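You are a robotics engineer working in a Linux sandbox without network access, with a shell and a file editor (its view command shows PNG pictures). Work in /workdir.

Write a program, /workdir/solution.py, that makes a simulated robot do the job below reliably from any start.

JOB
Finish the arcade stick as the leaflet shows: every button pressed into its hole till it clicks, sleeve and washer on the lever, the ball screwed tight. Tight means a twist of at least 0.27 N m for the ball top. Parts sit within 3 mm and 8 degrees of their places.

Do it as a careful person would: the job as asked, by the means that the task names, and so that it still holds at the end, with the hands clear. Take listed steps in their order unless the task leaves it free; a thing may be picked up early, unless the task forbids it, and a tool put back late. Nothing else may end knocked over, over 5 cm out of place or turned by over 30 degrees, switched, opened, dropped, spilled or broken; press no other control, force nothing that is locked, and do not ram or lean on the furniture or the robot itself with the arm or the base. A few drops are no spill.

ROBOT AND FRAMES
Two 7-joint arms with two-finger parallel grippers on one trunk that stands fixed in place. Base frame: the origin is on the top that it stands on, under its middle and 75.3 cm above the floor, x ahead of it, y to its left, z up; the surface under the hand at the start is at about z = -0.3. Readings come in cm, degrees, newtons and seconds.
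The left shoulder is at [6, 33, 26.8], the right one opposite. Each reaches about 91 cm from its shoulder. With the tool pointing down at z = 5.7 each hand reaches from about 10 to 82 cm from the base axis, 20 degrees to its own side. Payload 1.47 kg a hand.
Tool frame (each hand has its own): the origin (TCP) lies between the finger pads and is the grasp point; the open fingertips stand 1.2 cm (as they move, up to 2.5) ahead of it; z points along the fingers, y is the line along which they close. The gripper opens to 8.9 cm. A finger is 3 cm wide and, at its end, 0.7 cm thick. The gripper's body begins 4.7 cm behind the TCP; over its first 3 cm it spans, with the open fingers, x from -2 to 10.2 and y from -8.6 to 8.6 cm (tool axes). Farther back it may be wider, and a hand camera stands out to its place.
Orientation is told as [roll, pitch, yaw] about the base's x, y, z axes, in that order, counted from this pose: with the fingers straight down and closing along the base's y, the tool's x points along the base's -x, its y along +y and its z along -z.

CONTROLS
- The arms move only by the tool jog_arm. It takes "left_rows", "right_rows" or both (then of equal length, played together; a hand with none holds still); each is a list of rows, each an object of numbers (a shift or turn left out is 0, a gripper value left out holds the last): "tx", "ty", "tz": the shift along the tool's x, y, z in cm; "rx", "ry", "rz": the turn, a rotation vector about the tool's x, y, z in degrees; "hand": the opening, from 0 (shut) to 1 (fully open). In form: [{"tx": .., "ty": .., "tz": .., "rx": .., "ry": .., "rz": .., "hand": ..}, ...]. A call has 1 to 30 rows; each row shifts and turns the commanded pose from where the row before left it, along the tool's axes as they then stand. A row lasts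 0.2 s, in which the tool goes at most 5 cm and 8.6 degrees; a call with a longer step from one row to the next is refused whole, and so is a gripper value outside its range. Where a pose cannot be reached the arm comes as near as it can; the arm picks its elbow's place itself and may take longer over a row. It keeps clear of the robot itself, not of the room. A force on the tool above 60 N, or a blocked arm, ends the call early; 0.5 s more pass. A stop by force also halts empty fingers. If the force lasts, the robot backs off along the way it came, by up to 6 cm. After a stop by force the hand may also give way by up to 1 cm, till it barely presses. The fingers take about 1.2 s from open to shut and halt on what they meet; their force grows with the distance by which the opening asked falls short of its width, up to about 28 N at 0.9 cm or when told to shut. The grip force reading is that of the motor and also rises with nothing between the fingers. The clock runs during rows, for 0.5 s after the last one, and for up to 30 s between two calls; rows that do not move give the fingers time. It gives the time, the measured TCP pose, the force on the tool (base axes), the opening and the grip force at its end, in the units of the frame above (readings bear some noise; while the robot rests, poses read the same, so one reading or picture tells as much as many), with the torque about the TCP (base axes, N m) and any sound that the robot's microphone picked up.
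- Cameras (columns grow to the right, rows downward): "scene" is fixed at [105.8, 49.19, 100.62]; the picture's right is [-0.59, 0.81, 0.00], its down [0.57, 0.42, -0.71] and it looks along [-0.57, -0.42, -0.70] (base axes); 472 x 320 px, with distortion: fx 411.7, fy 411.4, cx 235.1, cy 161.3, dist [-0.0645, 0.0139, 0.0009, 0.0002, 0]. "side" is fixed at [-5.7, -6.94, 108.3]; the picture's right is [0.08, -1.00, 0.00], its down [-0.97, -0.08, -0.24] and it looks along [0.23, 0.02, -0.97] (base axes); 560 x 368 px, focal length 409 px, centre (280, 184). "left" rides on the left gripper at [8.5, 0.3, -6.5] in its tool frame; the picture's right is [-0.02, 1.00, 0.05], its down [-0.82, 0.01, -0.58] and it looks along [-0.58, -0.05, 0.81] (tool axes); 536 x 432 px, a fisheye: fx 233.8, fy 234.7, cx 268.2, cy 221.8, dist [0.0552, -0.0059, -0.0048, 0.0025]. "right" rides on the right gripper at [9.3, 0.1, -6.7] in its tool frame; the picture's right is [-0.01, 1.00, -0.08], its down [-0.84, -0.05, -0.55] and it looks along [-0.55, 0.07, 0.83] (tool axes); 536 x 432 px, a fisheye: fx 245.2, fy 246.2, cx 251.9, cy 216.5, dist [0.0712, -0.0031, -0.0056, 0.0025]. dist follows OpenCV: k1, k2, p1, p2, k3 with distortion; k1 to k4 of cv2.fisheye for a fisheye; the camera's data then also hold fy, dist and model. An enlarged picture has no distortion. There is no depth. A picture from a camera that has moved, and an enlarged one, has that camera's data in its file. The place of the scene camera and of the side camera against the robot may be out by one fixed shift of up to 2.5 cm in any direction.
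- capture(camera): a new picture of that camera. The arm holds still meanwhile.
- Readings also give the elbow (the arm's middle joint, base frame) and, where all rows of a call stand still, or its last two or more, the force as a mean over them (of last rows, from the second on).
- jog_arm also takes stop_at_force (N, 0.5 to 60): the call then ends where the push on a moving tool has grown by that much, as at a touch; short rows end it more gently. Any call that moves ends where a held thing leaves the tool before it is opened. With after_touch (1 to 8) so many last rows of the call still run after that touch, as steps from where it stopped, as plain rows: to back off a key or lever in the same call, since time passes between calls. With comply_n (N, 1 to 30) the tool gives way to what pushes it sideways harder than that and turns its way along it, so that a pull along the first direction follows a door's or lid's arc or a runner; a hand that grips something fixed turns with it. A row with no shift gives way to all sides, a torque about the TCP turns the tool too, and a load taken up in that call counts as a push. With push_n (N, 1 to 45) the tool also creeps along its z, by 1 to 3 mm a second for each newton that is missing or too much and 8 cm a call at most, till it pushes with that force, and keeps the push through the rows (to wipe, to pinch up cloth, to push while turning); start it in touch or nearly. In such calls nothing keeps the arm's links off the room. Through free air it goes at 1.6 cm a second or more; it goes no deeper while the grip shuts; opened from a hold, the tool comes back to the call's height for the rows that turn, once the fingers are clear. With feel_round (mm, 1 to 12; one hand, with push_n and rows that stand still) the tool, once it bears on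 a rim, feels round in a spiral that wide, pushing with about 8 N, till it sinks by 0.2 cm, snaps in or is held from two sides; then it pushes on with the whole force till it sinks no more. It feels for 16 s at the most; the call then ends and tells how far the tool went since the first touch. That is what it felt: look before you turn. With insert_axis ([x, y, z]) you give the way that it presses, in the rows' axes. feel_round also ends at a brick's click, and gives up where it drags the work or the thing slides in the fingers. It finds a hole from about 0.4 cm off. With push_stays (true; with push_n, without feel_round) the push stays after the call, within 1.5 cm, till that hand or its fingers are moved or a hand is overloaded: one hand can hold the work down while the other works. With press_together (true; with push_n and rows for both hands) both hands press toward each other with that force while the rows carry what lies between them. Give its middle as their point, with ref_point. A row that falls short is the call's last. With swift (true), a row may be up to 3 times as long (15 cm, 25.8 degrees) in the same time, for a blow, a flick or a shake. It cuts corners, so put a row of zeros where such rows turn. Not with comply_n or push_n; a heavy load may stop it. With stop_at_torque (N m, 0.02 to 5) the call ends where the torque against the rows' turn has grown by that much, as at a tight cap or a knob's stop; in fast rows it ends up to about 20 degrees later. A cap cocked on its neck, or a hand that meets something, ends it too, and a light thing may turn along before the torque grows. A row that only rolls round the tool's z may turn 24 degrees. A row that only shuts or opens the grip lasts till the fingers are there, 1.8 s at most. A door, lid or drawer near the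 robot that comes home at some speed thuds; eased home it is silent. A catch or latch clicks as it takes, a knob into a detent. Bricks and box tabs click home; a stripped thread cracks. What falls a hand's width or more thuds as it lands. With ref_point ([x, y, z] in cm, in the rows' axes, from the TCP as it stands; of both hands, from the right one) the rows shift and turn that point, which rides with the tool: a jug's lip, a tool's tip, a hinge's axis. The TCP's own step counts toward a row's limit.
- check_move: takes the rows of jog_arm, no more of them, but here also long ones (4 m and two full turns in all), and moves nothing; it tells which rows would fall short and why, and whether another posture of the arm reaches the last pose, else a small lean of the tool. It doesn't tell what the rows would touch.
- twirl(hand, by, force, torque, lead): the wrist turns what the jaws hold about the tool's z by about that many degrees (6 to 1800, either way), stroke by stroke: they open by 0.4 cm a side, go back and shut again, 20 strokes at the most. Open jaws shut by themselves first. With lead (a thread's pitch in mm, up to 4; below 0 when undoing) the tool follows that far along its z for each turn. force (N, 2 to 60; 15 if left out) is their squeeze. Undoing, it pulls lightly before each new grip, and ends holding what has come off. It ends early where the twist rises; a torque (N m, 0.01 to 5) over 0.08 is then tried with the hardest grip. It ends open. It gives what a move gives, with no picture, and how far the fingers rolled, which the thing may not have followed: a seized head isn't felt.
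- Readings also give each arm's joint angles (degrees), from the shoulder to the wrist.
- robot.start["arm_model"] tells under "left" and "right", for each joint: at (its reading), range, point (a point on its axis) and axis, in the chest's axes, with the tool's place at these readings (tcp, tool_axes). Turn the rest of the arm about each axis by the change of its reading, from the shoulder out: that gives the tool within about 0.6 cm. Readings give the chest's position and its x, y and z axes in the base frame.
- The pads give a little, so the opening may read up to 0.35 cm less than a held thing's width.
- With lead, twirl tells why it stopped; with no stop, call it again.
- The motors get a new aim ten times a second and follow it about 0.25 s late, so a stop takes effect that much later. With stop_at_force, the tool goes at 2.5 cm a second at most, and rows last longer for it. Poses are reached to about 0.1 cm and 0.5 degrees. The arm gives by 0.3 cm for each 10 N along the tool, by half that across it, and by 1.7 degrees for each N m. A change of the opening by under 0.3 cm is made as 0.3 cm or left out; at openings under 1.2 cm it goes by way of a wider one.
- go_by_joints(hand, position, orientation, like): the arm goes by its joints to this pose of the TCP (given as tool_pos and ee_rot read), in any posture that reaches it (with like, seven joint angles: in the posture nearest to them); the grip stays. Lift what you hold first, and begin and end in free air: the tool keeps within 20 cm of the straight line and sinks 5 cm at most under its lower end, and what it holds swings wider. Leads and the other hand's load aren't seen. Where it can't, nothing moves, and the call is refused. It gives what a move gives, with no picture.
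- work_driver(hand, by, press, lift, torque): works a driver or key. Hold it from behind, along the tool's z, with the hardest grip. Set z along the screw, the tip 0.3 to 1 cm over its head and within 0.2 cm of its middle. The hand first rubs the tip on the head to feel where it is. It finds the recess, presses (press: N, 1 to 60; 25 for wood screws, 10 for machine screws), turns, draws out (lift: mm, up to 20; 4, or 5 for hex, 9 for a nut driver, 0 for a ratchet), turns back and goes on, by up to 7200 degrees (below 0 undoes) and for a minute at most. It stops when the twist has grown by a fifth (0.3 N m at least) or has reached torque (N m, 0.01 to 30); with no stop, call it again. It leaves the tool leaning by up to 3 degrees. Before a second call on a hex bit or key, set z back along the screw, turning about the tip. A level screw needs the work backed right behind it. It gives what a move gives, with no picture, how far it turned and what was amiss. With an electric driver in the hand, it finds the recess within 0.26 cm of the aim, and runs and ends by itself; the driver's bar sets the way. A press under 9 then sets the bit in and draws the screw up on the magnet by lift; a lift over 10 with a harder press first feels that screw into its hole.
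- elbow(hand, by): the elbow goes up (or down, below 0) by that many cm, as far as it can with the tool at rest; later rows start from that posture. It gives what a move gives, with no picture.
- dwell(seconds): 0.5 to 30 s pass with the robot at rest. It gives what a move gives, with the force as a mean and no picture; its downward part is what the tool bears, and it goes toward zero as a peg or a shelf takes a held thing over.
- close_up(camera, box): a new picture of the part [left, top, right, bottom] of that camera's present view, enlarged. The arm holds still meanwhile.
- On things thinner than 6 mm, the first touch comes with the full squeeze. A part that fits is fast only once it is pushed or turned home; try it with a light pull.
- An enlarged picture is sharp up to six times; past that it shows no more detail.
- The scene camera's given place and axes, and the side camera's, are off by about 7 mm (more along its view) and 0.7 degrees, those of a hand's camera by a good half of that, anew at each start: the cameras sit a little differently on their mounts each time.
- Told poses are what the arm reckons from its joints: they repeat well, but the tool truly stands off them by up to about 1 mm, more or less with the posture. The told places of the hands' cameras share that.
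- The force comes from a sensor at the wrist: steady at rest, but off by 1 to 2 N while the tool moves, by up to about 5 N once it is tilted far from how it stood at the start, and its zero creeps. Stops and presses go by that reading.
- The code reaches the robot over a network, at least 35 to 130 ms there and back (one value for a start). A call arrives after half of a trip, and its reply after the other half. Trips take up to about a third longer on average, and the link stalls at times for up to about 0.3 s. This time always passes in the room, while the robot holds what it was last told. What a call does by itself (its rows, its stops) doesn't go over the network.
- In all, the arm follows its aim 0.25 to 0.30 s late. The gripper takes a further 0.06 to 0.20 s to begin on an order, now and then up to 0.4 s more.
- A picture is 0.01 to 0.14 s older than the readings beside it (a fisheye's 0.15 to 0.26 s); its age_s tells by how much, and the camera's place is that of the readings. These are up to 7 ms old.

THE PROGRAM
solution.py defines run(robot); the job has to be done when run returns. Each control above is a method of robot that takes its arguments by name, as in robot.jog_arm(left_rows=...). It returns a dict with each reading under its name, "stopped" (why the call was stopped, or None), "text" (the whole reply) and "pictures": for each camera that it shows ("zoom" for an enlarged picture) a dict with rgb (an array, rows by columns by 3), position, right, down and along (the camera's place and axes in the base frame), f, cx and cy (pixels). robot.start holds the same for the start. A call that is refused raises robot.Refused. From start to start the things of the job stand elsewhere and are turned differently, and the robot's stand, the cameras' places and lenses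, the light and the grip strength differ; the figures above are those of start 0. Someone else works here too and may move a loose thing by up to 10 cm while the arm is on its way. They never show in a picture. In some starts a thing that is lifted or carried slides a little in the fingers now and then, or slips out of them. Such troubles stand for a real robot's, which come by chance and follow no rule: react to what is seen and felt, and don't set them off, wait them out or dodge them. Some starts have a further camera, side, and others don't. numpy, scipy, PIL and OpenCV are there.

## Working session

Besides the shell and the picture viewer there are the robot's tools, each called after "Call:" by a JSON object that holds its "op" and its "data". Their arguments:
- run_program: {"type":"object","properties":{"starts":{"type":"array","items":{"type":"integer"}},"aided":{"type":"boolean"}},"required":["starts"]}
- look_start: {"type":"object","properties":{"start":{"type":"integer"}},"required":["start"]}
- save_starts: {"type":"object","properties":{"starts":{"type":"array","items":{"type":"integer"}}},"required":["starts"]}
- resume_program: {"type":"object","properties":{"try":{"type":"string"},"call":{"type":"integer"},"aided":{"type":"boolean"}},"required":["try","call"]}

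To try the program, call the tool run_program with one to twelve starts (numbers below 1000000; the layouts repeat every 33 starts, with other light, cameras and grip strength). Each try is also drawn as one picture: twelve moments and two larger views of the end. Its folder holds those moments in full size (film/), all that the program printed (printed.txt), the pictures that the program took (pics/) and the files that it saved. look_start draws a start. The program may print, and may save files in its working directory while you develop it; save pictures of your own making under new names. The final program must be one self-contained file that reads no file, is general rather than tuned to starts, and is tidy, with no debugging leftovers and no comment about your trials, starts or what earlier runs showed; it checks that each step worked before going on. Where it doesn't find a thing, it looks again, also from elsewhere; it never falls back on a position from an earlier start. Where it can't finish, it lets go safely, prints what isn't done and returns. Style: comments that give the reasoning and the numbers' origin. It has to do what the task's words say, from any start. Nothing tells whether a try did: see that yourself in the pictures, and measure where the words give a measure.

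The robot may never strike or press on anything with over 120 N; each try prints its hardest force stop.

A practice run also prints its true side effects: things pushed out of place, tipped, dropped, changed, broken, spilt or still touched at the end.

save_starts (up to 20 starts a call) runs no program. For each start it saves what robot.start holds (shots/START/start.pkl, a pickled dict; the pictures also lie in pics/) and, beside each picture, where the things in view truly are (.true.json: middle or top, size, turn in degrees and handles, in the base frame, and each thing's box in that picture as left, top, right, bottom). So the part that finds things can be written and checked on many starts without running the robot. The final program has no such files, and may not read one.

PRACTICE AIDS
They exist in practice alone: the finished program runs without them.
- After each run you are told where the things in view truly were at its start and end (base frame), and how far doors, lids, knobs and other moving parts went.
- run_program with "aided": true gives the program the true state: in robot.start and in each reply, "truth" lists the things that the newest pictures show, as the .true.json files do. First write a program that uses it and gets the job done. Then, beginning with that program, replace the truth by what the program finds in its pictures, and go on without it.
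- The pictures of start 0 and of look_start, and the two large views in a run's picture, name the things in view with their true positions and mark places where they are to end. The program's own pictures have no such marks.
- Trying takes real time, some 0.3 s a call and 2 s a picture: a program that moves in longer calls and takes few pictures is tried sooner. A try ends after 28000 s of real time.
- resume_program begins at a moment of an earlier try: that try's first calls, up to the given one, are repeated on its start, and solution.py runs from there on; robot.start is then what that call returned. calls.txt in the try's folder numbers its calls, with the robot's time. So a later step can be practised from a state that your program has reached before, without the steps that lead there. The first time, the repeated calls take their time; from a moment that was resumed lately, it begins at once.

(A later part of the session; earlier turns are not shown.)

Call:
{"op": "run_program", "data": {"starts": [3008,3004,3029,59,3011,3016,3005,3013,3024,3032,3033,3026], "aided": false}}

```text
start 3008: the program ran to its end; ended at 1295 s after 738 calls; force stops 0; side effects: none; picture: runs/031_start3008/film.png
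truly, at the start (base frame, cm): arcade stick case middle [60.2, 14.8, 4.5], turned 100.0 degrees; shaft sleeve middle [49.7, 32.7, 1.9], turned 32.0 degrees; dust washer middle [46.4, 33.8, 2.0], turned -65.0 degrees; large red pushbutton middle [69.5, -19.2, 1.2], turned 63.0 degrees; large yellow pushbutton middle [50.5, -14.6, 1.4], turned -68.0 degrees; large green pushbutton middle [46.5, 17.9, 2.1], turned 14.0 degrees; large blue pushbutton middle [72.9, -7.7, 2.1], turned -1.0 degrees; large blue pushbutton middle [57.2, 39.4, 2.1], turned 96.0 degrees; large red pushbutton middle [61.7, -8.0, 2.1], turned 17.0 degrees; large yellow pushbutton middle [70.6, 40.8, 2.1], turned -147.0 degrees; large green pushbutton middle [73.4, 24.2, 2.1], turned 61.0 degrees; small white pushbutton middle [57.7, 29.5, 2.1], turned -97.0 degrees; small orange pushbutton middle [81.1, -17.0, 1.2], turned -78.0 degrees; small orange pushbutton middle [55.5, 43.2, 2.1], turned 26.0 degrees; small white pushbutton middle [50.1, -20.2, 1.2], turned 133.0 degrees; ball top middle [35.9, 45.6, 1.5], turned -41.0 degrees
truly, at the end (base frame, cm): arcade stick case middle [60.3, 14.8, 4.5], turned 100.0 degrees; shaft sleeve middle [63.0, 7.6, 6.2], turned 123.0 degrees; dust washer middle [63.0, 7.7, 5.2], turned -9.0 degrees; large red pushbutton middle [61.3, 13.6, 4.6], turned 28.0 degrees; large yellow pushbutton middle [59.4, 16.7, 4.6], turned -136.0 degrees; large green pushbutton middle [62.2, 24.2, 4.6], turned 46.0 degrees; large blue pushbutton middle [64.8, 14.3, 4.6], turned 40.0 degrees; large blue pushbutton middle [58.7, 23.5, 4.6], turned 99.0 degrees; large red pushbutton middle [62.9, 17.3, 4.6], turned -32.0 degrees; large yellow pushbutton middle [62.3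, 20.7, 4.6], turned -121.0 degrees; large green pushbutton middle [58.8, 20.0, 4.6], turned 119.0 degrees; small white pushbutton middle [55.1, 12.5, 4.6], turned -164.0 degrees; small orange pushbutton middle [53.9, 19.1, 4.6], turned -69.0 degrees; small orange pushbutton middle [54.5, 15.8, 4.6], turned 32.0 degrees; small white pushbutton middle [53.2, 22.5, 4.6], turned 107.0 degrees; ball top middle [62.9, 7.6, 8.8], turned 162.0 degrees
The arcade stick is finished.

start 3004: the program ran to its end; ended at 1018 s after 622 calls; force stops 0; side effects: none; picture: runs/031_start3004/film.png
truly, at the start (base frame, cm): arcade stick case middle [45.9, 27.5, 4.3], turned 125.0 degrees; shaft sleeve middle [26.6, 37.6, 1.5], turned 57.0 degrees; dust washer middle [24.9, 42.2, 1.7], turned -42.0 degrees; large red pushbutton middle [67.2, 1.8, 1.7], turned -171.0 degrees; large yellow pushbutton middle [45.6, -8.0, 0.7], turned -20.0 degrees; large green pushbutton middle [80.4, 16.1, 0.7], turned -134.0 degrees; large blue pushbutton middle [39.7, 45.1, 1.7], turned -118.0 degrees; large blue pushbutton middle [50.0, -8.4, 1.0], turned 114.0 degrees; large red pushbutton middle [16.3, 39.8, 0.7], turned 21.0 degrees; large yellow pushbutton middle [38.4, 56.7, 1.7], turned -28.0 degrees; large green pushbutton middle [70.7, 28.4, 0.7], turned 57.0 degrees; small white pushbutton middle [33.0, 25.3, 1.7], turned 136.0 degrees; small orange pushbutton middle [55.3, 8.3, 1.7], turned 5.0 degrees; small orange pushbutton middle [34.6, 52.2, 1.7], turned 112.0 degrees; small white pushbutton middle [73.8, 6.5, 1.7], turned -43.0 degrees; ball top middle [51.7, 41.4, 2.0], turned 82.0 degrees
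truly, at the end (base frame, cm): arcade stick case middle [45.8, 27.4, 4.3], turned 124.0 degrees; shaft sleeve middle [51.5, 21.5, 6.1], turned 163.0 degrees; dust washer middle [51.5, 21.5, 5.0], turned -106.0 degrees; large red pushbutton middle [47.3, 26.7, 4.4], turned -101.0 degrees; large yellow pushbutton middle [45.3, 34.1, 4.4], turned -3.0 degrees; large green pushbutton middle [43.7, 37.5, 4.4], turned 147.0 degrees; large blue pushbutton middle [40.5, 35.3, 4.4], turned -108.0 degrees; large blue pushbutton middle [50.5, 28.9, 4.4], turned -142.0 degrees; large red pushbutton middle [47.3, 31.1, 4.4], turned 71.0 degrees; large yellow pushbutton middle [44.1, 28.9, 4.4], turned -99.0 degrees; large green pushbutton middle [42.1, 32.0, 4.4], turned -3.0 degrees; small white pushbutton middle [35.6, 32.0, 4.4], turned 69.0 degrees; small orange pushbutton middle [37.6, 28.9, 4.4], turned 56.0 degrees; small orange pushbutton middle [39.7, 25.9, 4.4], turned 44.0 degrees; small white pushbutton middle [41.7, 23.0, 4.4], turned 57.0 degrees; ball top middle [51.5, 21.5, 8.9], turned -64.0 degrees
The arcade stick is finished.

start 3029: the program ran to its end; ended at 1036 s after 646 calls; force stops 0; side effects: none; picture: runs/031_start3029/film.png
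truly, at the start (base frame, cm): arcade stick case middle [41.5, -19.4, 4.6], turned 61.0 degrees; shaft sleeve middle [30.1, -13.6, 2.0], turned -108.0 degrees; dust washer middle [47.6, 2.8, 2.1], turned -141.0 degrees; large red pushbutton middle [29.4, -50.0, 2.1], turned -165.0 degrees; large yellow pushbutton middle [7.7, -44.9, 1.2], turned 168.0 degrees; large green pushbutton middle [49.8, -31.4, 2.1], turned -24.0 degrees; large blue pushbutton middle [60.5, -4.4, 2.1], turned 17.0 degrees; large blue pushbutton middle [33.0, -37.7, 2.1], turned -3.0 degrees; large red pushbutton middle [64.1, -21.8, 1.2], turned 162.0 degrees; large yellow pushbutton middle [56.6, -7.5, 2.1], turned 160.0 degrees; large green pushbutton middle [27.1, -53.5, 1.6], turned -160.0 degrees; small white pushbutton middle [67.4, -7.3, 2.1], turned -81.0 degrees; small orange pushbutton middle [26.6, -17.6, 2.1], turned 44.0 degrees; small orange pushbutton middle [50.6, -5.1, 2.1], turned -90.0 degrees; small white pushbutton middle [19.8, -28.7, 2.1], turned 0.0 degrees; ball top middle [52.2, 1.7, 2.4], turned -145.0 degrees
truly, at the end (base frame, cm): arcade stick case middle [41.8, -19.4, 4.6], turned 60.0 degrees; shaft sleeve middle [39.1, -26.8, 6.3], turned 6.0 degrees; dust washer middle [39.1, -26.9, 5.3], turned -72.0 degrees; large red pushbutton middle [41.8, -20.9, 4.7], turned -105.0 degrees; large yellow pushbutton middle [42.3, -17.3, 4.7], turned -67.0 degrees; large green pushbutton middle [49.5, -13.3, 4.7], turned -102.0 degrees; large blue pushbutton middle [45.0, -22.7, 4.7], turned -13.0 degrees; large blue pushbutton middle [46.3, -11.5, 4.7], turned 45.0 degrees; large red pushbutton middle [45.5, -19.1, 4.7], turned -125.0 degrees; large yellow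 pushbutton middle [47.3, -16.1, 4.7], turned 159.0 degrees; large green pushbutton middle [44.1, -14.2, 4.7], turned -110.0 degrees; small white pushbutton middle [36.2, -17.7, 4.7], turned -81.0 degrees; small orange pushbutton middle [37.9, -14.8, 4.7], turned 13.0 degrees; small orange pushbutton middle [39.6, -11.7, 4.7], turned -90.0 degrees; small white pushbutton middle [41.4, -8.7, 4.7], turned -131.0 degrees; ball top middle [39.1, -26.8, 9.0], turned -99.0 degrees
The arcade stick is finished.

start 59: the program ran to its end; ended at 1030 s after 619 calls; force stops 0; side effects: none; picture: runs/031_start59/film.png
truly, at the start (base frame, cm): arcade stick case middle [41.5, -19.4, 4.6], turned 61.0 degrees; shaft sleeve middle [30.1, -13.6, 2.0], turned -108.0 degrees; dust washer middle [47.6, 2.8, 2.1], turned -141.0 degrees; large red pushbutton middle [29.4, -50.0, 2.1], turned -165.0 degrees; large yellow pushbutton middle [7.7, -44.9, 1.2], turned 168.0 degrees; large green pushbutton middle [49.8, -31.4, 2.1], turned -24.0 degrees; large blue pushbutton middle [60.5, -4.4, 2.1], turned 17.0 degrees; large blue pushbutton middle [33.0, -37.7, 2.1], turned -3.0 degrees; large red pushbutton middle [64.1, -21.8, 1.2], turned 162.0 degrees; large yellow pushbutton middle [56.6, -7.5, 2.1], turned 160.0 degrees; large green pushbutton middle [27.6, -53.6, 1.2], turned -155.0 degrees; small white pushbutton middle [67.4, -7.3, 2.1], turned -81.0 degrees; small orange pushbutton middle [26.6, -17.6, 2.1], turned 44.0 degrees; small orange pushbutton middle [50.6, -5.1, 2.1], turned -90.0 degrees; small white pushbutton middle [19.8, -28.7, 2.1], turned 0.0 degrees; ball top middle [52.2, 1.7, 2.4], turned -145.0 degrees
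truly, at the end (base frame, cm): arcade stick case middle [41.3, -19.3, 4.6], turned 61.0 degrees; shaft sleeve middle [38.7, -26.8, 6.3], turned -31.0 degrees; dust washer middle [38.7, -26.8, 5.3], turned 158.0 degrees; large red pushbutton middle [41.3, -20.9, 4.7], turned -119.0 degrees; large yellow pushbutton middle [41.8, -17.3, 4.7], turned -151.0 degrees; large green pushbutton middle [43.5, -14.2, 4.7], turned -106.0 degrees; large blue pushbutton middle [44.5, -22.7, 4.7], turned -2.0 degrees; large blue pushbutton middle [45.7, -11.4, 4.7], turned 47.0 degrees; large red pushbutton middle [45.0, -19.1, 4.7], turned -122.0 degrees; large yellow pushbutton middle [46.7, -16.0, 4.7], turned -151.0 degrees; large green pushbutton middle [48.9, -13.2, 4.7], turned -136.0 degrees; small white pushbutton middle [35.7, -17.7, 4.7], turned -20.0 degrees; small orange pushbutton middle [37.3, -14.8, 4.7], turned 28.0 degrees; small orange pushbutton middle [39.1, -11.7, 4.7], turned -91.0 degrees; small white pushbutton middle [40.8, -8.7, 4.7], turned -90.0 degrees; ball top middle [38.6, -26.7, 9.0], turned -97.0 degrees
The arcade stick is finished.

start 3011: the program ran to its end; ended at 1034 s after 605 calls; force stops 0; side effects: fs button2 is still touched; picture: runs/031_start3011/film.png
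truly, at the start (base frame, cm): arcade stick case middle [42.2, -24.6, 4.3], turned 59.0 degrees; shaft sleeve middle [67.0, -22.7, 0.5], turned 22.0 degrees; dust washer middle [47.0, 0.0, 1.6], turned 80.0 degrees; large red pushbutton middle [33.5, -61.9, 0.9], turned 6.0 degrees; large yellow pushbutton middle [46.3, -49.6, 1.7], turned -140.0 degrees; large green pushbutton middle [15.2, -38.8, 0.7], turned 149.0 degrees; large blue pushbutton middle [59.8, -10.2, 1.7], turned 34.0 degrees; large blue pushbutton middle [29.4, -50.4, 1.7], turned -116.0 degrees; large red pushbutton middle [48.5, -5.8, 1.7], turned -178.0 degrees; large yellow pushbutton middle [73.3, -11.6, 0.7], turned 26.0 degrees; large green pushbutton middle [15.1, -49.6, 1.1], turned 169.0 degrees; small white pushbutton middle [55.4, -14.3, 1.7], turned 20.0 degrees; small orange pushbutton middle [31.0, -35.4, 1.7], turned -168.0 degrees; small orange pushbutton middle [46.0, 13.3, 0.6], turned -117.0 degrees; small white pushbutton middle [53.3, -30.1, 1.7], turned 150.0 degrees; ball top middle [60.9, -27.0, 2.0], turned 36.0 degrees
truly, at the end (base frame, cm): arcade stick case middle [42.2, -24.7, 4.3], turned 59.0 degrees; shaft sleeve middle [67.0, -22.7, 0.5], turned 22.0 degrees; dust washer middle [47.0, 0.0, 1.6], turned 80.0 degrees; large red pushbutton middle [46.1, -24.5, 4.3], turned 102.0 degrees; large yellow pushbutton middle [42.8, -22.5, 4.3], turned 166.0 degrees; large green pushbutton middle [16.0, -54.5, 64.6], turned 103.0 degrees; large blue pushbutton middle [47.1, -16.7, 4.3], turned 1.0 degrees; large blue pushbutton middle [45.5, -28.2, 4.3], turned -6.0 degrees; large red pushbutton middle [42.2, -26.2, 4.3], turned -168.0 degrees; large yellow pushbutton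 middle [47.9, -21.4, 4.3], turned 136.0 degrees; large green pushbutton middle [44.7, -19.4, 4.3], turned -149.0 degrees; small white pushbutton middle [36.5, -22.8, 4.3], turned 121.0 degrees; small orange pushbutton middle [40.2, -16.7, 4.3], turned -60.0 degrees; small orange pushbutton middle [38.3, -19.8, 4.3], turned -173.0 degrees; small white pushbutton middle [42.1, -13.7, 4.3], turned 91.0 degrees; ball top middle [60.9, -27.0, 2.0], turned 36.0 degrees
Stopped at lower button 4: the right hand fell 5.0 cm short of its aim.  Not done: lower button 4, sleeve, washer, ball.

start 3016: the program ran to its end; ended at 986 s after 581 calls; force stops 0; side effects: none; picture: runs/031_start3016/film.png
truly, at the start (base frame, cm): arcade stick case middle [42.3, 32.7, 4.9], turned 137.0 degrees; shaft sleeve middle [26.0, 30.8, 2.1], turned 137.0 degrees; dust washer middle [21.0, 44.1, 2.2], turned 120.0 degrees; large red pushbutton middle [67.4, 15.3, 2.3], turned 172.0 degrees; large yellow pushbutton middle [45.8, 45.8, 2.3], turned -58.0 degrees; large green pushbutton middle [76.7, 17.2, 2.3], turned 81.0 degrees; large blue pushbutton middle [44.3, 8.9, 2.3], turned -125.0 degrees; large blue pushbutton middle [64.2, 31.4, 2.3], turned -35.0 degrees; large red pushbutton middle [67.9, 21.4, 2.3], turned 91.0 degrees; large yellow pushbutton middle [53.5, 49.3, 1.3], turned 106.0 degrees; large green pushbutton middle [32.9, 49.6, 2.3], turned -87.0 degrees; small white pushbutton middle [37.3, 54.3, 2.3], turned 114.0 degrees; small orange pushbutton middle [53.1, 18.1, 2.3], turned 128.0 degrees; small orange pushbutton middle [8.7, 49.9, 1.3], turned -61.0 degrees; small white pushbutton middle [39.7, 13.8, 2.3], turned -50.0 degrees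; ball top middle [29.2, 57.7, 2.6], turned -110.0 degrees
truly, at the end (base frame, cm): arcade stick case middle [42.3, 32.7, 4.9], turned 137.0 degrees; shaft sleeve middle [49.1, 28.3, 6.6], turned -179.0 degrees; dust washer middle [49.1, 28.4, 5.6], turned 92.0 degrees; large red pushbutton middle [43.8, 32.3, 4.9], turned -139.0 degrees; large yellow pushbutton middle [40.3, 39.1, 4.9], turned -22.0 degrees; large green pushbutton middle [38.0, 42.0, 4.9], turned -1.0 degrees; large blue pushbutton middle [46.5, 35.2, 4.9], turned -167.0 degrees; large blue pushbutton middle [35.4, 39.2, 4.9], turned -68.0 degrees; large red pushbutton middle [42.9, 36.6, 4.9], turned 78.0 degrees; large yellow pushbutton middle [40.3, 33.8, 4.9], turned 32.0 degrees; large green pushbutton middle [37.6, 36.2, 4.9], turned -69.0 degrees; small white pushbutton middle [39.3, 27.4, 4.9], turned 103.0 degrees; small orange pushbutton middle [34.0, 32.4, 4.9], turned 143.0 degrees; small orange pushbutton middle [36.7, 29.9, 4.9], turned -170.0 degrees; small white pushbutton middle [31.3, 34.8, 4.9], turned 10.0 degrees; ball top middle [49.1, 28.2, 9.4], turned -62.0 degrees
The arcade stick is finished.

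start 3005: the program ran to its end; ended at 1000 s after 625 calls; force stops 0; side effects: none; picture: runs/031_start3005/film.png
truly, at the start (base frame, cm): arcade stick case middle [53.7, 0.4, 4.0], turned 79.0 degrees; shaft sleeve middle [41.4, 9.5, 1.4], turned -58.0 degrees; dust washer middle [45.3, 25.1, 1.5], turned -74.0 degrees; large red pushbutton middle [57.2, -17.9, 1.6], turned -81.0 degrees; large yellow pushbutton middle [70.5, -16.1, 0.7], turned -165.0 degrees; large green pushbutton middle [72.2, -9.4, 0.7], turned -11.0 degrees; large blue pushbutton middle [65.1, 25.6, 1.6], turned -173.0 degrees; large blue pushbutton middle [46.7, -32.4, 0.7], turned -12.0 degrees; large red pushbutton middle [53.0, 37.8, 0.8], turned -178.0 degrees; large yellow pushbutton middle [75.1, 16.3, 0.7], turned 133.0 degrees; large green pushbutton middle [46.7, -13.7, 1.6], turned -33.0 degrees; small white pushbutton middle [42.6, 19.5, 1.6], turned 135.0 degrees; small orange pushbutton middle [71.6, -21.0, 0.7], turned -171.0 degrees; small orange pushbutton middle [56.5, 19.3, 1.6], turned 104.0 degrees; small white pushbutton middle [33.9, -30.3, 0.7], turned -125.0 degrees; ball top middle [73.1, 37.8, 1.0], turned 86.0 degrees
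truly, at the end (base frame, cm): arcade stick case middle [53.7, 0.4, 4.0], turned 78.0 degrees; shaft sleeve middle [53.5, -7.2, 5.7], turned 12.0 degrees; dust washer middle [53.4, -7.2, 4.7], turned -33.0 degrees; large red pushbutton middle [57.1, 1.8, 4.1], turned -92.0 degrees; large yellow pushbutton middle [57.8, 5.2, 4.1], turned -129.0 degrees; large green pushbutton middle [54.3, 5.9, 4.1], turned -20.0 degrees; large blue pushbutton middle [55.5, 9.1, 4.1], turned 176.0 degrees; large blue pushbutton middle [57.7, -1.7, 4.1], turned 18.0 degrees; large red pushbutton middle [54.2, -1.0, 4.1], turned 110.0 degrees; large yellow pushbutton middle [53.6, 2.5, 4.1], turned 121.0 degrees; large green pushbutton middle [59.0, 8.4, 4.1], turned -91.0 degrees; small white pushbutton middle [48.0, 0.3, 4.1], turned 33.0 degrees; small orange pushbutton middle [48.7, 3.5, 4.1], turned -160.0 degrees; small orange pushbutton middle [49.4, 6.9, 4.1], turned 124.0 degrees; small white pushbutton middle [50.0, 10.3, 4.1], turned -64.0 degrees; ball top middle [53.5, -7.3, 8.3], turned -128.0 degrees
The arcade stick is finished.

start 3013: the program ran to its end; ended at 1223 s after 676 calls; force stops 0; side effects: none; picture: runs/031_start3013/film.png
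truly, at the start (base frame, cm): arcade stick case middle [37.6, -22.7, 4.1], turned -140.0 degrees; shaft sleeve middle [57.3, -25.1, 1.3], turned -44.0 degrees; dust washer middle [49.1, -1.4, 1.4], turned 32.0 degrees; large red pushbutton middle [34.6, -49.9, 1.5], turned -103.0 degrees; large yellow pushbutton middle [6.1, -44.2, 0.5], turned -163.0 degrees; large green pushbutton middle [66.1, -28.9, 0.5], turned -126.0 degrees; large blue pushbutton middle [54.8, -16.0, 1.5], turned 12.0 degrees; large blue pushbutton middle [10.2, -49.4, 0.5], turned 89.0 degrees; large red pushbutton middle [75.8, -6.5, 0.6], turned 46.0 degrees; large yellow pushbutton middle [55.8, -4.4, 1.5], turned -37.0 degrees; large green pushbutton middle [44.5, -47.2, 1.5], turned -154.0 degrees; small white pushbutton middle [63.6, -6.5, 1.5], turned -101.0 degrees; small orange pushbutton middle [18.9, -33.5, 1.5], turned 35.0 degrees; small orange pushbutton middle [49.9, -11.1, 1.5], turned -72.0 degrees; small white pushbutton middle [27.9, -48.9, 1.5], turned -138.0 degrees; ball top middle [54.3, 1.1, 1.8], turned -99.0 degrees
truly, at the end (base frame, cm): arcade stick case middle [37.5, -22.6, 4.1], turned -140.0 degrees; shaft sleeve middle [42.9, -16.3, 5.9], turned -135.0 degrees; dust washer middle [43.0, -16.3, 4.8], turned 52.0 degrees; large red pushbutton middle [38.1, -21.1, 4.2], turned -21.0 degrees; large yellow pushbutton middle [30.9, -23.8, 4.2], turned -73.0 degrees; large green pushbutton middle [27.7, -25.7, 4.2], turned 171.0 degrees; large blue pushbutton middle [30.2, -28.7, 4.2], turned 43.0 degrees; large blue pushbutton middle [35.6, -18.1, 4.2], turned 81.0 degrees; large red pushbutton middle [33.7, -21.5, 4.2], turned -62.0 degrees; large yellow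 pushbutton middle [36.2, -24.5, 4.2], turned -26.0 degrees; large green pushbutton middle [33.4, -26.8, 4.2], turned -94.0 degrees; small white pushbutton middle [42.4, -26.3, 4.2], turned -50.0 degrees; small orange pushbutton middle [39.6, -28.6, 4.2], turned 16.0 degrees; small orange pushbutton middle [36.8, -31.0, 4.2], turned -30.0 degrees; small white pushbutton middle [34.0, -33.3, 4.2], turned -57.0 degrees; ball top middle [42.9, -16.4, 8.7], turned -73.0 degrees
The arcade stick is finished.

start 3024: the program ran to its end; ended at 1092 s after 634 calls; force stops 0; side effects: none; picture: runs/031_start3024/film.png
truly, at the start (base frame, cm): arcade stick case middle [52.3, 4.8, 4.5], turned 78.0 degrees; shaft sleeve middle [71.5, 18.8, 1.0], turned 89.0 degrees; dust washer middle [41.6, 27.5, 2.0], turned -97.0 degrees; large red pushbutton middle [46.5, 26.9, 2.1], turned 125.0 degrees; large yellow pushbutton middle [68.5, -13.3, 2.1], turned -171.0 degrees; large green pushbutton middle [66.8, -29.0, 1.1], turned -163.0 degrees; large blue pushbutton middle [63.4, -5.8, 2.1], turned -153.0 degrees; large blue pushbutton middle [51.6, -23.7, 2.1], turned -47.0 degrees; large red pushbutton middle [55.0, 42.0, 1.1], turned -96.0 degrees; large yellow pushbutton middle [39.4, 4.9, 2.1], turned -40.0 degrees; large green pushbutton middle [37.2, -29.3, 1.3], turned -56.0 degrees; small white pushbutton middle [51.1, 27.6, 2.1], turned -128.0 degrees; small orange pushbutton middle [72.7, -20.7, 1.1], turned 9.0 degrees; small orange pushbutton middle [66.4, 25.0, 2.1], turned 138.0 degrees; small white pushbutton middle [55.1, -15.1, 2.1], turned -32.0 degrees; ball top middle [58.6, 30.8, 2.4], turned -165.0 degrees
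truly, at the end (base frame, cm): arcade stick case middle [52.3, 4.8, 4.5], turned 77.0 degrees; shaft sleeve middle [51.9, -3.0, 6.2], turned 122.0 degrees; dust washer middle [52.0, -3.0, 5.2], turned -61.0 degrees; large red pushbutton middle [55.8, 6.1, 4.6], turned 49.0 degrees; large yellow pushbutton middle [56.6, 9.5, 4.6], turned 169.0 degrees; large green pushbutton middle [53.0, 10.3, 4.6], turned 170.0 degrees; large blue pushbutton middle [54.3, 13.6, 4.6], turned 113.0 degrees; large blue pushbutton middle [56.3, 2.5, 4.6], turned 42.0 degrees; large red pushbutton middle [52.8, 3.3, 4.6], turned -70.0 degrees; large yellow pushbutton middle [52.2, 6.9, 4.6], turned -111.0 degrees; large green pushbutton middle [57.9, 12.7, 4.6], turned 25.0 degrees; small white pushbutton middle [48.8, 14.8, 4.6], turned -137.0 degrees; small orange pushbutton middle [48.0, 11.4, 4.6], turned 28.0 degrees; small orange pushbutton middle [47.3, 8.0, 4.6], turned 149.0 degrees; small white pushbutton middle [46.5, 4.7, 4.6], turned 31.0 degrees; ball top middle [51.9, -3.0, 8.9], turned -133.0 degrees
The arcade stick is finished.

start 3032: the program ran to its end; ended at 1388 s after 719 calls; force stops 0; side effects: none; picture: runs/031_start3032/film.png
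truly, at the start (base frame, cm): arcade stick case middle [49.9, -0.5, 4.4], turned 91.0 degrees; shaft sleeve middle [69.5, 4.2, 0.8], turned -141.0 degrees; dust washer middle [43.8, 24.1, 1.8], turned -112.0 degrees; large red pushbutton middle [60.1, 20.4, 1.9], turned 107.0 degrees; large yellow pushbutton middle [65.4, -33.3, 0.9], turned 132.0 degrees; large green pushbutton middle [49.6, -21.5, 1.9], turned 110.0 degrees; large blue pushbutton middle [61.6, -21.4, 1.9], turned -175.0 degrees; large blue pushbutton middle [27.5, -34.3, 0.9], turned 171.0 degrees; large red pushbutton middle [41.4, 33.2, 1.9], turned -151.0 degrees; large yellow pushbutton middle [73.0, 20.5, 1.1], turned -84.0 degrees; large green pushbutton middle [47.6, -36.7, 1.1], turned 175.0 degrees; small white pushbutton middle [37.7, 5.8, 1.9], turned -64.0 degrees; small orange pushbutton middle [44.4, -15.7, 1.9], turned -38.0 degrees; small orange pushbutton middle [54.9, -25.8, 1.9], turned -111.0 degrees; small white pushbutton middle [55.5, 17.8, 1.9], turned 147.0 degrees; ball top middle [47.4, 16.1, 2.2], turned -1.0 degrees
truly, at the end (base frame, cm): arcade stick case middle [49.9, -0.6, 4.4], turned 91.0 degrees; shaft sleeve middle [51.4, -8.4, 6.1], turned -117.0 degrees; dust washer middle [51.4, -8.4, 5.1], turned -71.0 degrees; large red pushbutton middle [53.0, 1.6, 4.5], turned 97.0 degrees; large yellow pushbutton middle [49.3, 1.5, 4.5], turned 152.0 degrees; large green pushbutton middle [49.2, 5.0, 4.5], turned 110.0 degrees; large blue pushbutton middle [49.7, 8.6, 4.5], turned -177.0 degrees; large blue pushbutton middle [54.5, -1.8, 4.5], turned 120.0 degrees; large red pushbutton middle [50.7, -1.9, 4.5], turned -122.0 degrees; large yellow pushbutton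 middle [53.0, 5.1, 4.5], turned 128.0 degrees; large green pushbutton middle [53.4, 8.7, 4.5], turned 31.0 degrees; small white pushbutton middle [44.0, 8.5, 4.5], turned -117.0 degrees; small orange pushbutton middle [44.1, 1.4, 4.5], turned -37.0 degrees; small orange pushbutton middle [44.1, 4.9, 4.5], turned -97.0 degrees; small white pushbutton middle [44.2, -2.1, 4.5], turned -141.0 degrees; ball top middle [51.5, -8.4, 8.8], turned 43.0 degrees
The arcade stick is finished.

start 3033: the program ran to its end; ended at 1414 s after 912 calls; force stops 0; side effects: none; picture: runs/031_start3033/film.png
truly, at the start (base frame, cm): arcade stick case middle [54.1, 16.0, 4.7], turned 111.0 degrees; shaft sleeve middle [42.4, 17.0, 2.0], turned -66.0 degrees; dust washer middle [41.8, 33.9, 2.1], turned 100.0 degrees; large red pushbutton middle [72.6, 10.7, 2.2], turned -75.0 degrees; large yellow pushbutton middle [54.4, -16.2, 2.2], turned 38.0 degrees; large green pushbutton middle [48.7, -13.0, 2.2], turned 111.0 degrees; large blue pushbutton middle [58.3, 35.3, 2.2], turned -103.0 degrees; large blue pushbutton middle [82.9, -11.2, 1.4], turned -70.0 degrees; large red pushbutton middle [40.9, 46.3, 1.2], turned 2.0 degrees; large yellow pushbutton middle [66.1, 36.8, 2.2], turned 141.0 degrees; large green pushbutton middle [36.2, 41.7, 2.2], turned 10.0 degrees; small white pushbutton middle [53.7, 31.5, 2.2], turned 104.0 degrees; small orange pushbutton middle [71.5, 2.1, 2.2], turned -3.0 degrees; small orange pushbutton middle [73.4, 26.2, 1.2], turned -144.0 degrees; small white pushbutton middle [63.4, -4.6, 2.2], turned 108.0 degrees; ball top middle [47.1, -4.7, 2.5], turned -85.0 degrees
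truly, at the end (base frame, cm): arcade stick case middle [54.1, 16.0, 4.7], turned 111.0 degrees; shaft sleeve middle [58.1, 9.2, 6.3], turned -128.0 degrees; dust washer middle [58.1, 9.3, 5.3], turned 143.0 degrees; large red pushbutton middle [55.2, 15.0, 4.7], turned 15.0 degrees; large yellow pushbutton middle [55.0, 22.3, 4.7], turned 9.0 degrees; large green pushbutton middle [51.6, 21.0, 4.7], turned 113.0 degrees; large blue pushbutton middle [50.9, 24.5, 4.7], turned -83.0 degrees; large blue pushbutton middle [58.7, 16.3, 4.7], turned 80.0 degrees; large red pushbutton middle [56.3, 19.0, 4.7], turned 19.0 degrees; large yellow pushbutton middle [52.8, 17.7, 4.7], turned 39.0 degrees; large green pushbutton middle [54.3, 25.8, 4.7], turned 8.0 degrees; small white pushbutton middle [45.6, 22.5, 4.7], turned 140.0 degrees; small orange pushbutton middle [46.8, 19.2, 4.7], turned -52.0 degrees; small orange pushbutton middle [48.0, 15.9, 4.7], turned 172.0 degrees; small white pushbutton middle [49.2, 12.7, 4.7], turned 170.0 degrees; ball top middle [58.0, 9.2, 9.0], turned -33.0 degrees
The arcade stick is finished.

start 3026: the program ran to its end; ended at 1029 s after 632 calls; force stops 0; side effects: none; picture: runs/031_start3026/film.png
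truly, at the start (base frame, cm): arcade stick case middle [52.9, 7.9, 4.3], turned 100.0 degrees; shaft sleeve middle [44.3, -2.3, 1.7], turned -19.0 degrees; dust washer middle [42.4, 30.2, 1.8], turned -67.0 degrees; large red pushbutton middle [59.1, 34.5, 1.9], turned 73.0 degrees; large yellow pushbutton middle [60.1, -8.2, 1.9], turned 150.0 degrees; large green pushbutton middle [71.5, -2.5, 1.9], turned 108.0 degrees; large blue pushbutton middle [66.1, -7.9, 1.9], turned -95.0 degrees; large blue pushbutton middle [46.4, -8.6, 1.9], turned 175.0 degrees; large red pushbutton middle [56.3, 46.5, 0.9], turned -53.0 degrees; large yellow pushbutton middle [50.3, 37.0, 1.9], turned 163.0 degrees; large green pushbutton middle [77.1, -13.4, 0.9], turned -171.0 degrees; small white pushbutton middle [54.1, 26.5, 1.9], turned -24.0 degrees; small orange pushbutton middle [65.9, 11.0, 1.9], turned -114.0 degrees; small orange pushbutton middle [47.5, 29.8, 1.9], turned -37.0 degrees; small white pushbutton middle [78.4, -20.1, 0.9], turned -117.0 degrees; ball top middle [68.8, 43.0, 1.2], turned -69.0 degrees
truly, at the end (base frame, cm): arcade stick case middle [52.8, 7.9, 4.3], turned 99.0 degrees; shaft sleeve middle [55.4, 0.6, 6.0], turned -42.0 degrees; dust washer middle [55.5, 0.7, 5.0], turned -86.0 degrees; large red pushbutton middle [53.8, 6.8, 4.4], turned 89.0 degrees; large yellow pushbutton middle [55.0, 13.9, 4.4], turned 109.0 degrees; large green pushbutton middle [51.4, 13.3, 4.4], turned 171.0 degrees; large blue pushbutton middle [51.3, 16.8, 4.4], turned -81.0 degrees; large blue pushbutton middle [57.4, 7.4, 4.4], turned 99.0 degrees; large red pushbutton middle [55.5, 10.5, 4.4], turned -62.0 degrees; large yellow pushbutton middle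 [51.9, 9.9, 4.4], turned 115.0 degrees; large green pushbutton middle [54.9, 17.4, 4.4], turned -111.0 degrees; small white pushbutton middle [47.5, 5.7, 4.4], turned -84.0 degrees; small orange pushbutton middle [46.9, 9.1, 4.4], turned -179.0 degrees; small orange pushbutton middle [46.4, 12.5, 4.4], turned -38.0 degrees; small white pushbutton middle [45.8, 15.9, 4.4], turned -176.0 degrees; ball top middle [55.4, 0.6, 8.6], turned -43.0 degrees
The arcade stick is finished.
```

```bash
cd /workdir/dev; ls; ls ../runs | tail -15; wc -l src/*.py; cat sumlog.sh; cat rng.sh
```

```text
armfit.py
ba0.py
base0.py
build.py
ed.py
exp_survey.py
hooks.py
lib.py
m.png
m2.png
mont.py
p1.py
p2.py
p3.py
p4.py
p5.py
pics.py
replay.py
restore.py
rng.sh
show.py
src
src_026b
sumlog.sh
t1.py
t2.py
t3.py
t_bench.py
t_cal.py
t_case.py
t_cloud.py
t_hole.py
t_j.py
t_leaf.py
t_lean.py
t_lean2.py
t_lean3.py
t_mock.py
t_parts.py
t_plan.py
t_prof.py
t_seat.py
t_thread.py
truth.py
x1.py
x3.npy
x3b.npy
029_start56
029_start92
030_start3015
031_start3004
031_start3005
031_start3008
031_start3011
031_start3013
031_start3016
031_start3024
031_start3026
031_start3029
031_start3032
031_start3033
031_start59
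    86 src/a_core.py
   282 src/b_arm.py
    89 src/c_view.py
   114 src/d_edges.py
   119 src/e_case.py
   119 src/f_bench.py
   310 src/g_parts.py
   189 src/h_room.py
   362 src/i_survey.py
   195 src/j_plan.py
   532 src/k_job.py
  2397 total
#!/bin/bash
for n in "$@"; do d=$(ls -d /workdir/runs/*_start$n | tail -1); echo "== $n ($((n%33))) done $(grep -c DONE $d/log.txt) clicks $(grep -c 'press True' $d/log.txt) felt $(grep -c 'lowered 0.5' $d/log.txt)"; grep -E 'TROUBLE|  <|real|NO PLAN|REPLAN|SLID|PUT|Error|File|REFUSED|CLOSER|COMB|NUDGE|SHOWN|press False|\] twirl the' $d/log.txt | grep -v '< twirl.*rose to the torque' | sed 's/the twist at the wrist rose to the torque asked for/TIGHT/' | cut -c1-${W:-140} | head -${N:-22}; done
rng () 
{ 
    awk -F'[][]' -v a=$2 -v b=$3 '$2>=a && $2<=b' $(ls -d ../runs/*_start$1 | tail -1)/log.txt | grep -v '   not \| push \| case 0' | cut -c1-150
}
```

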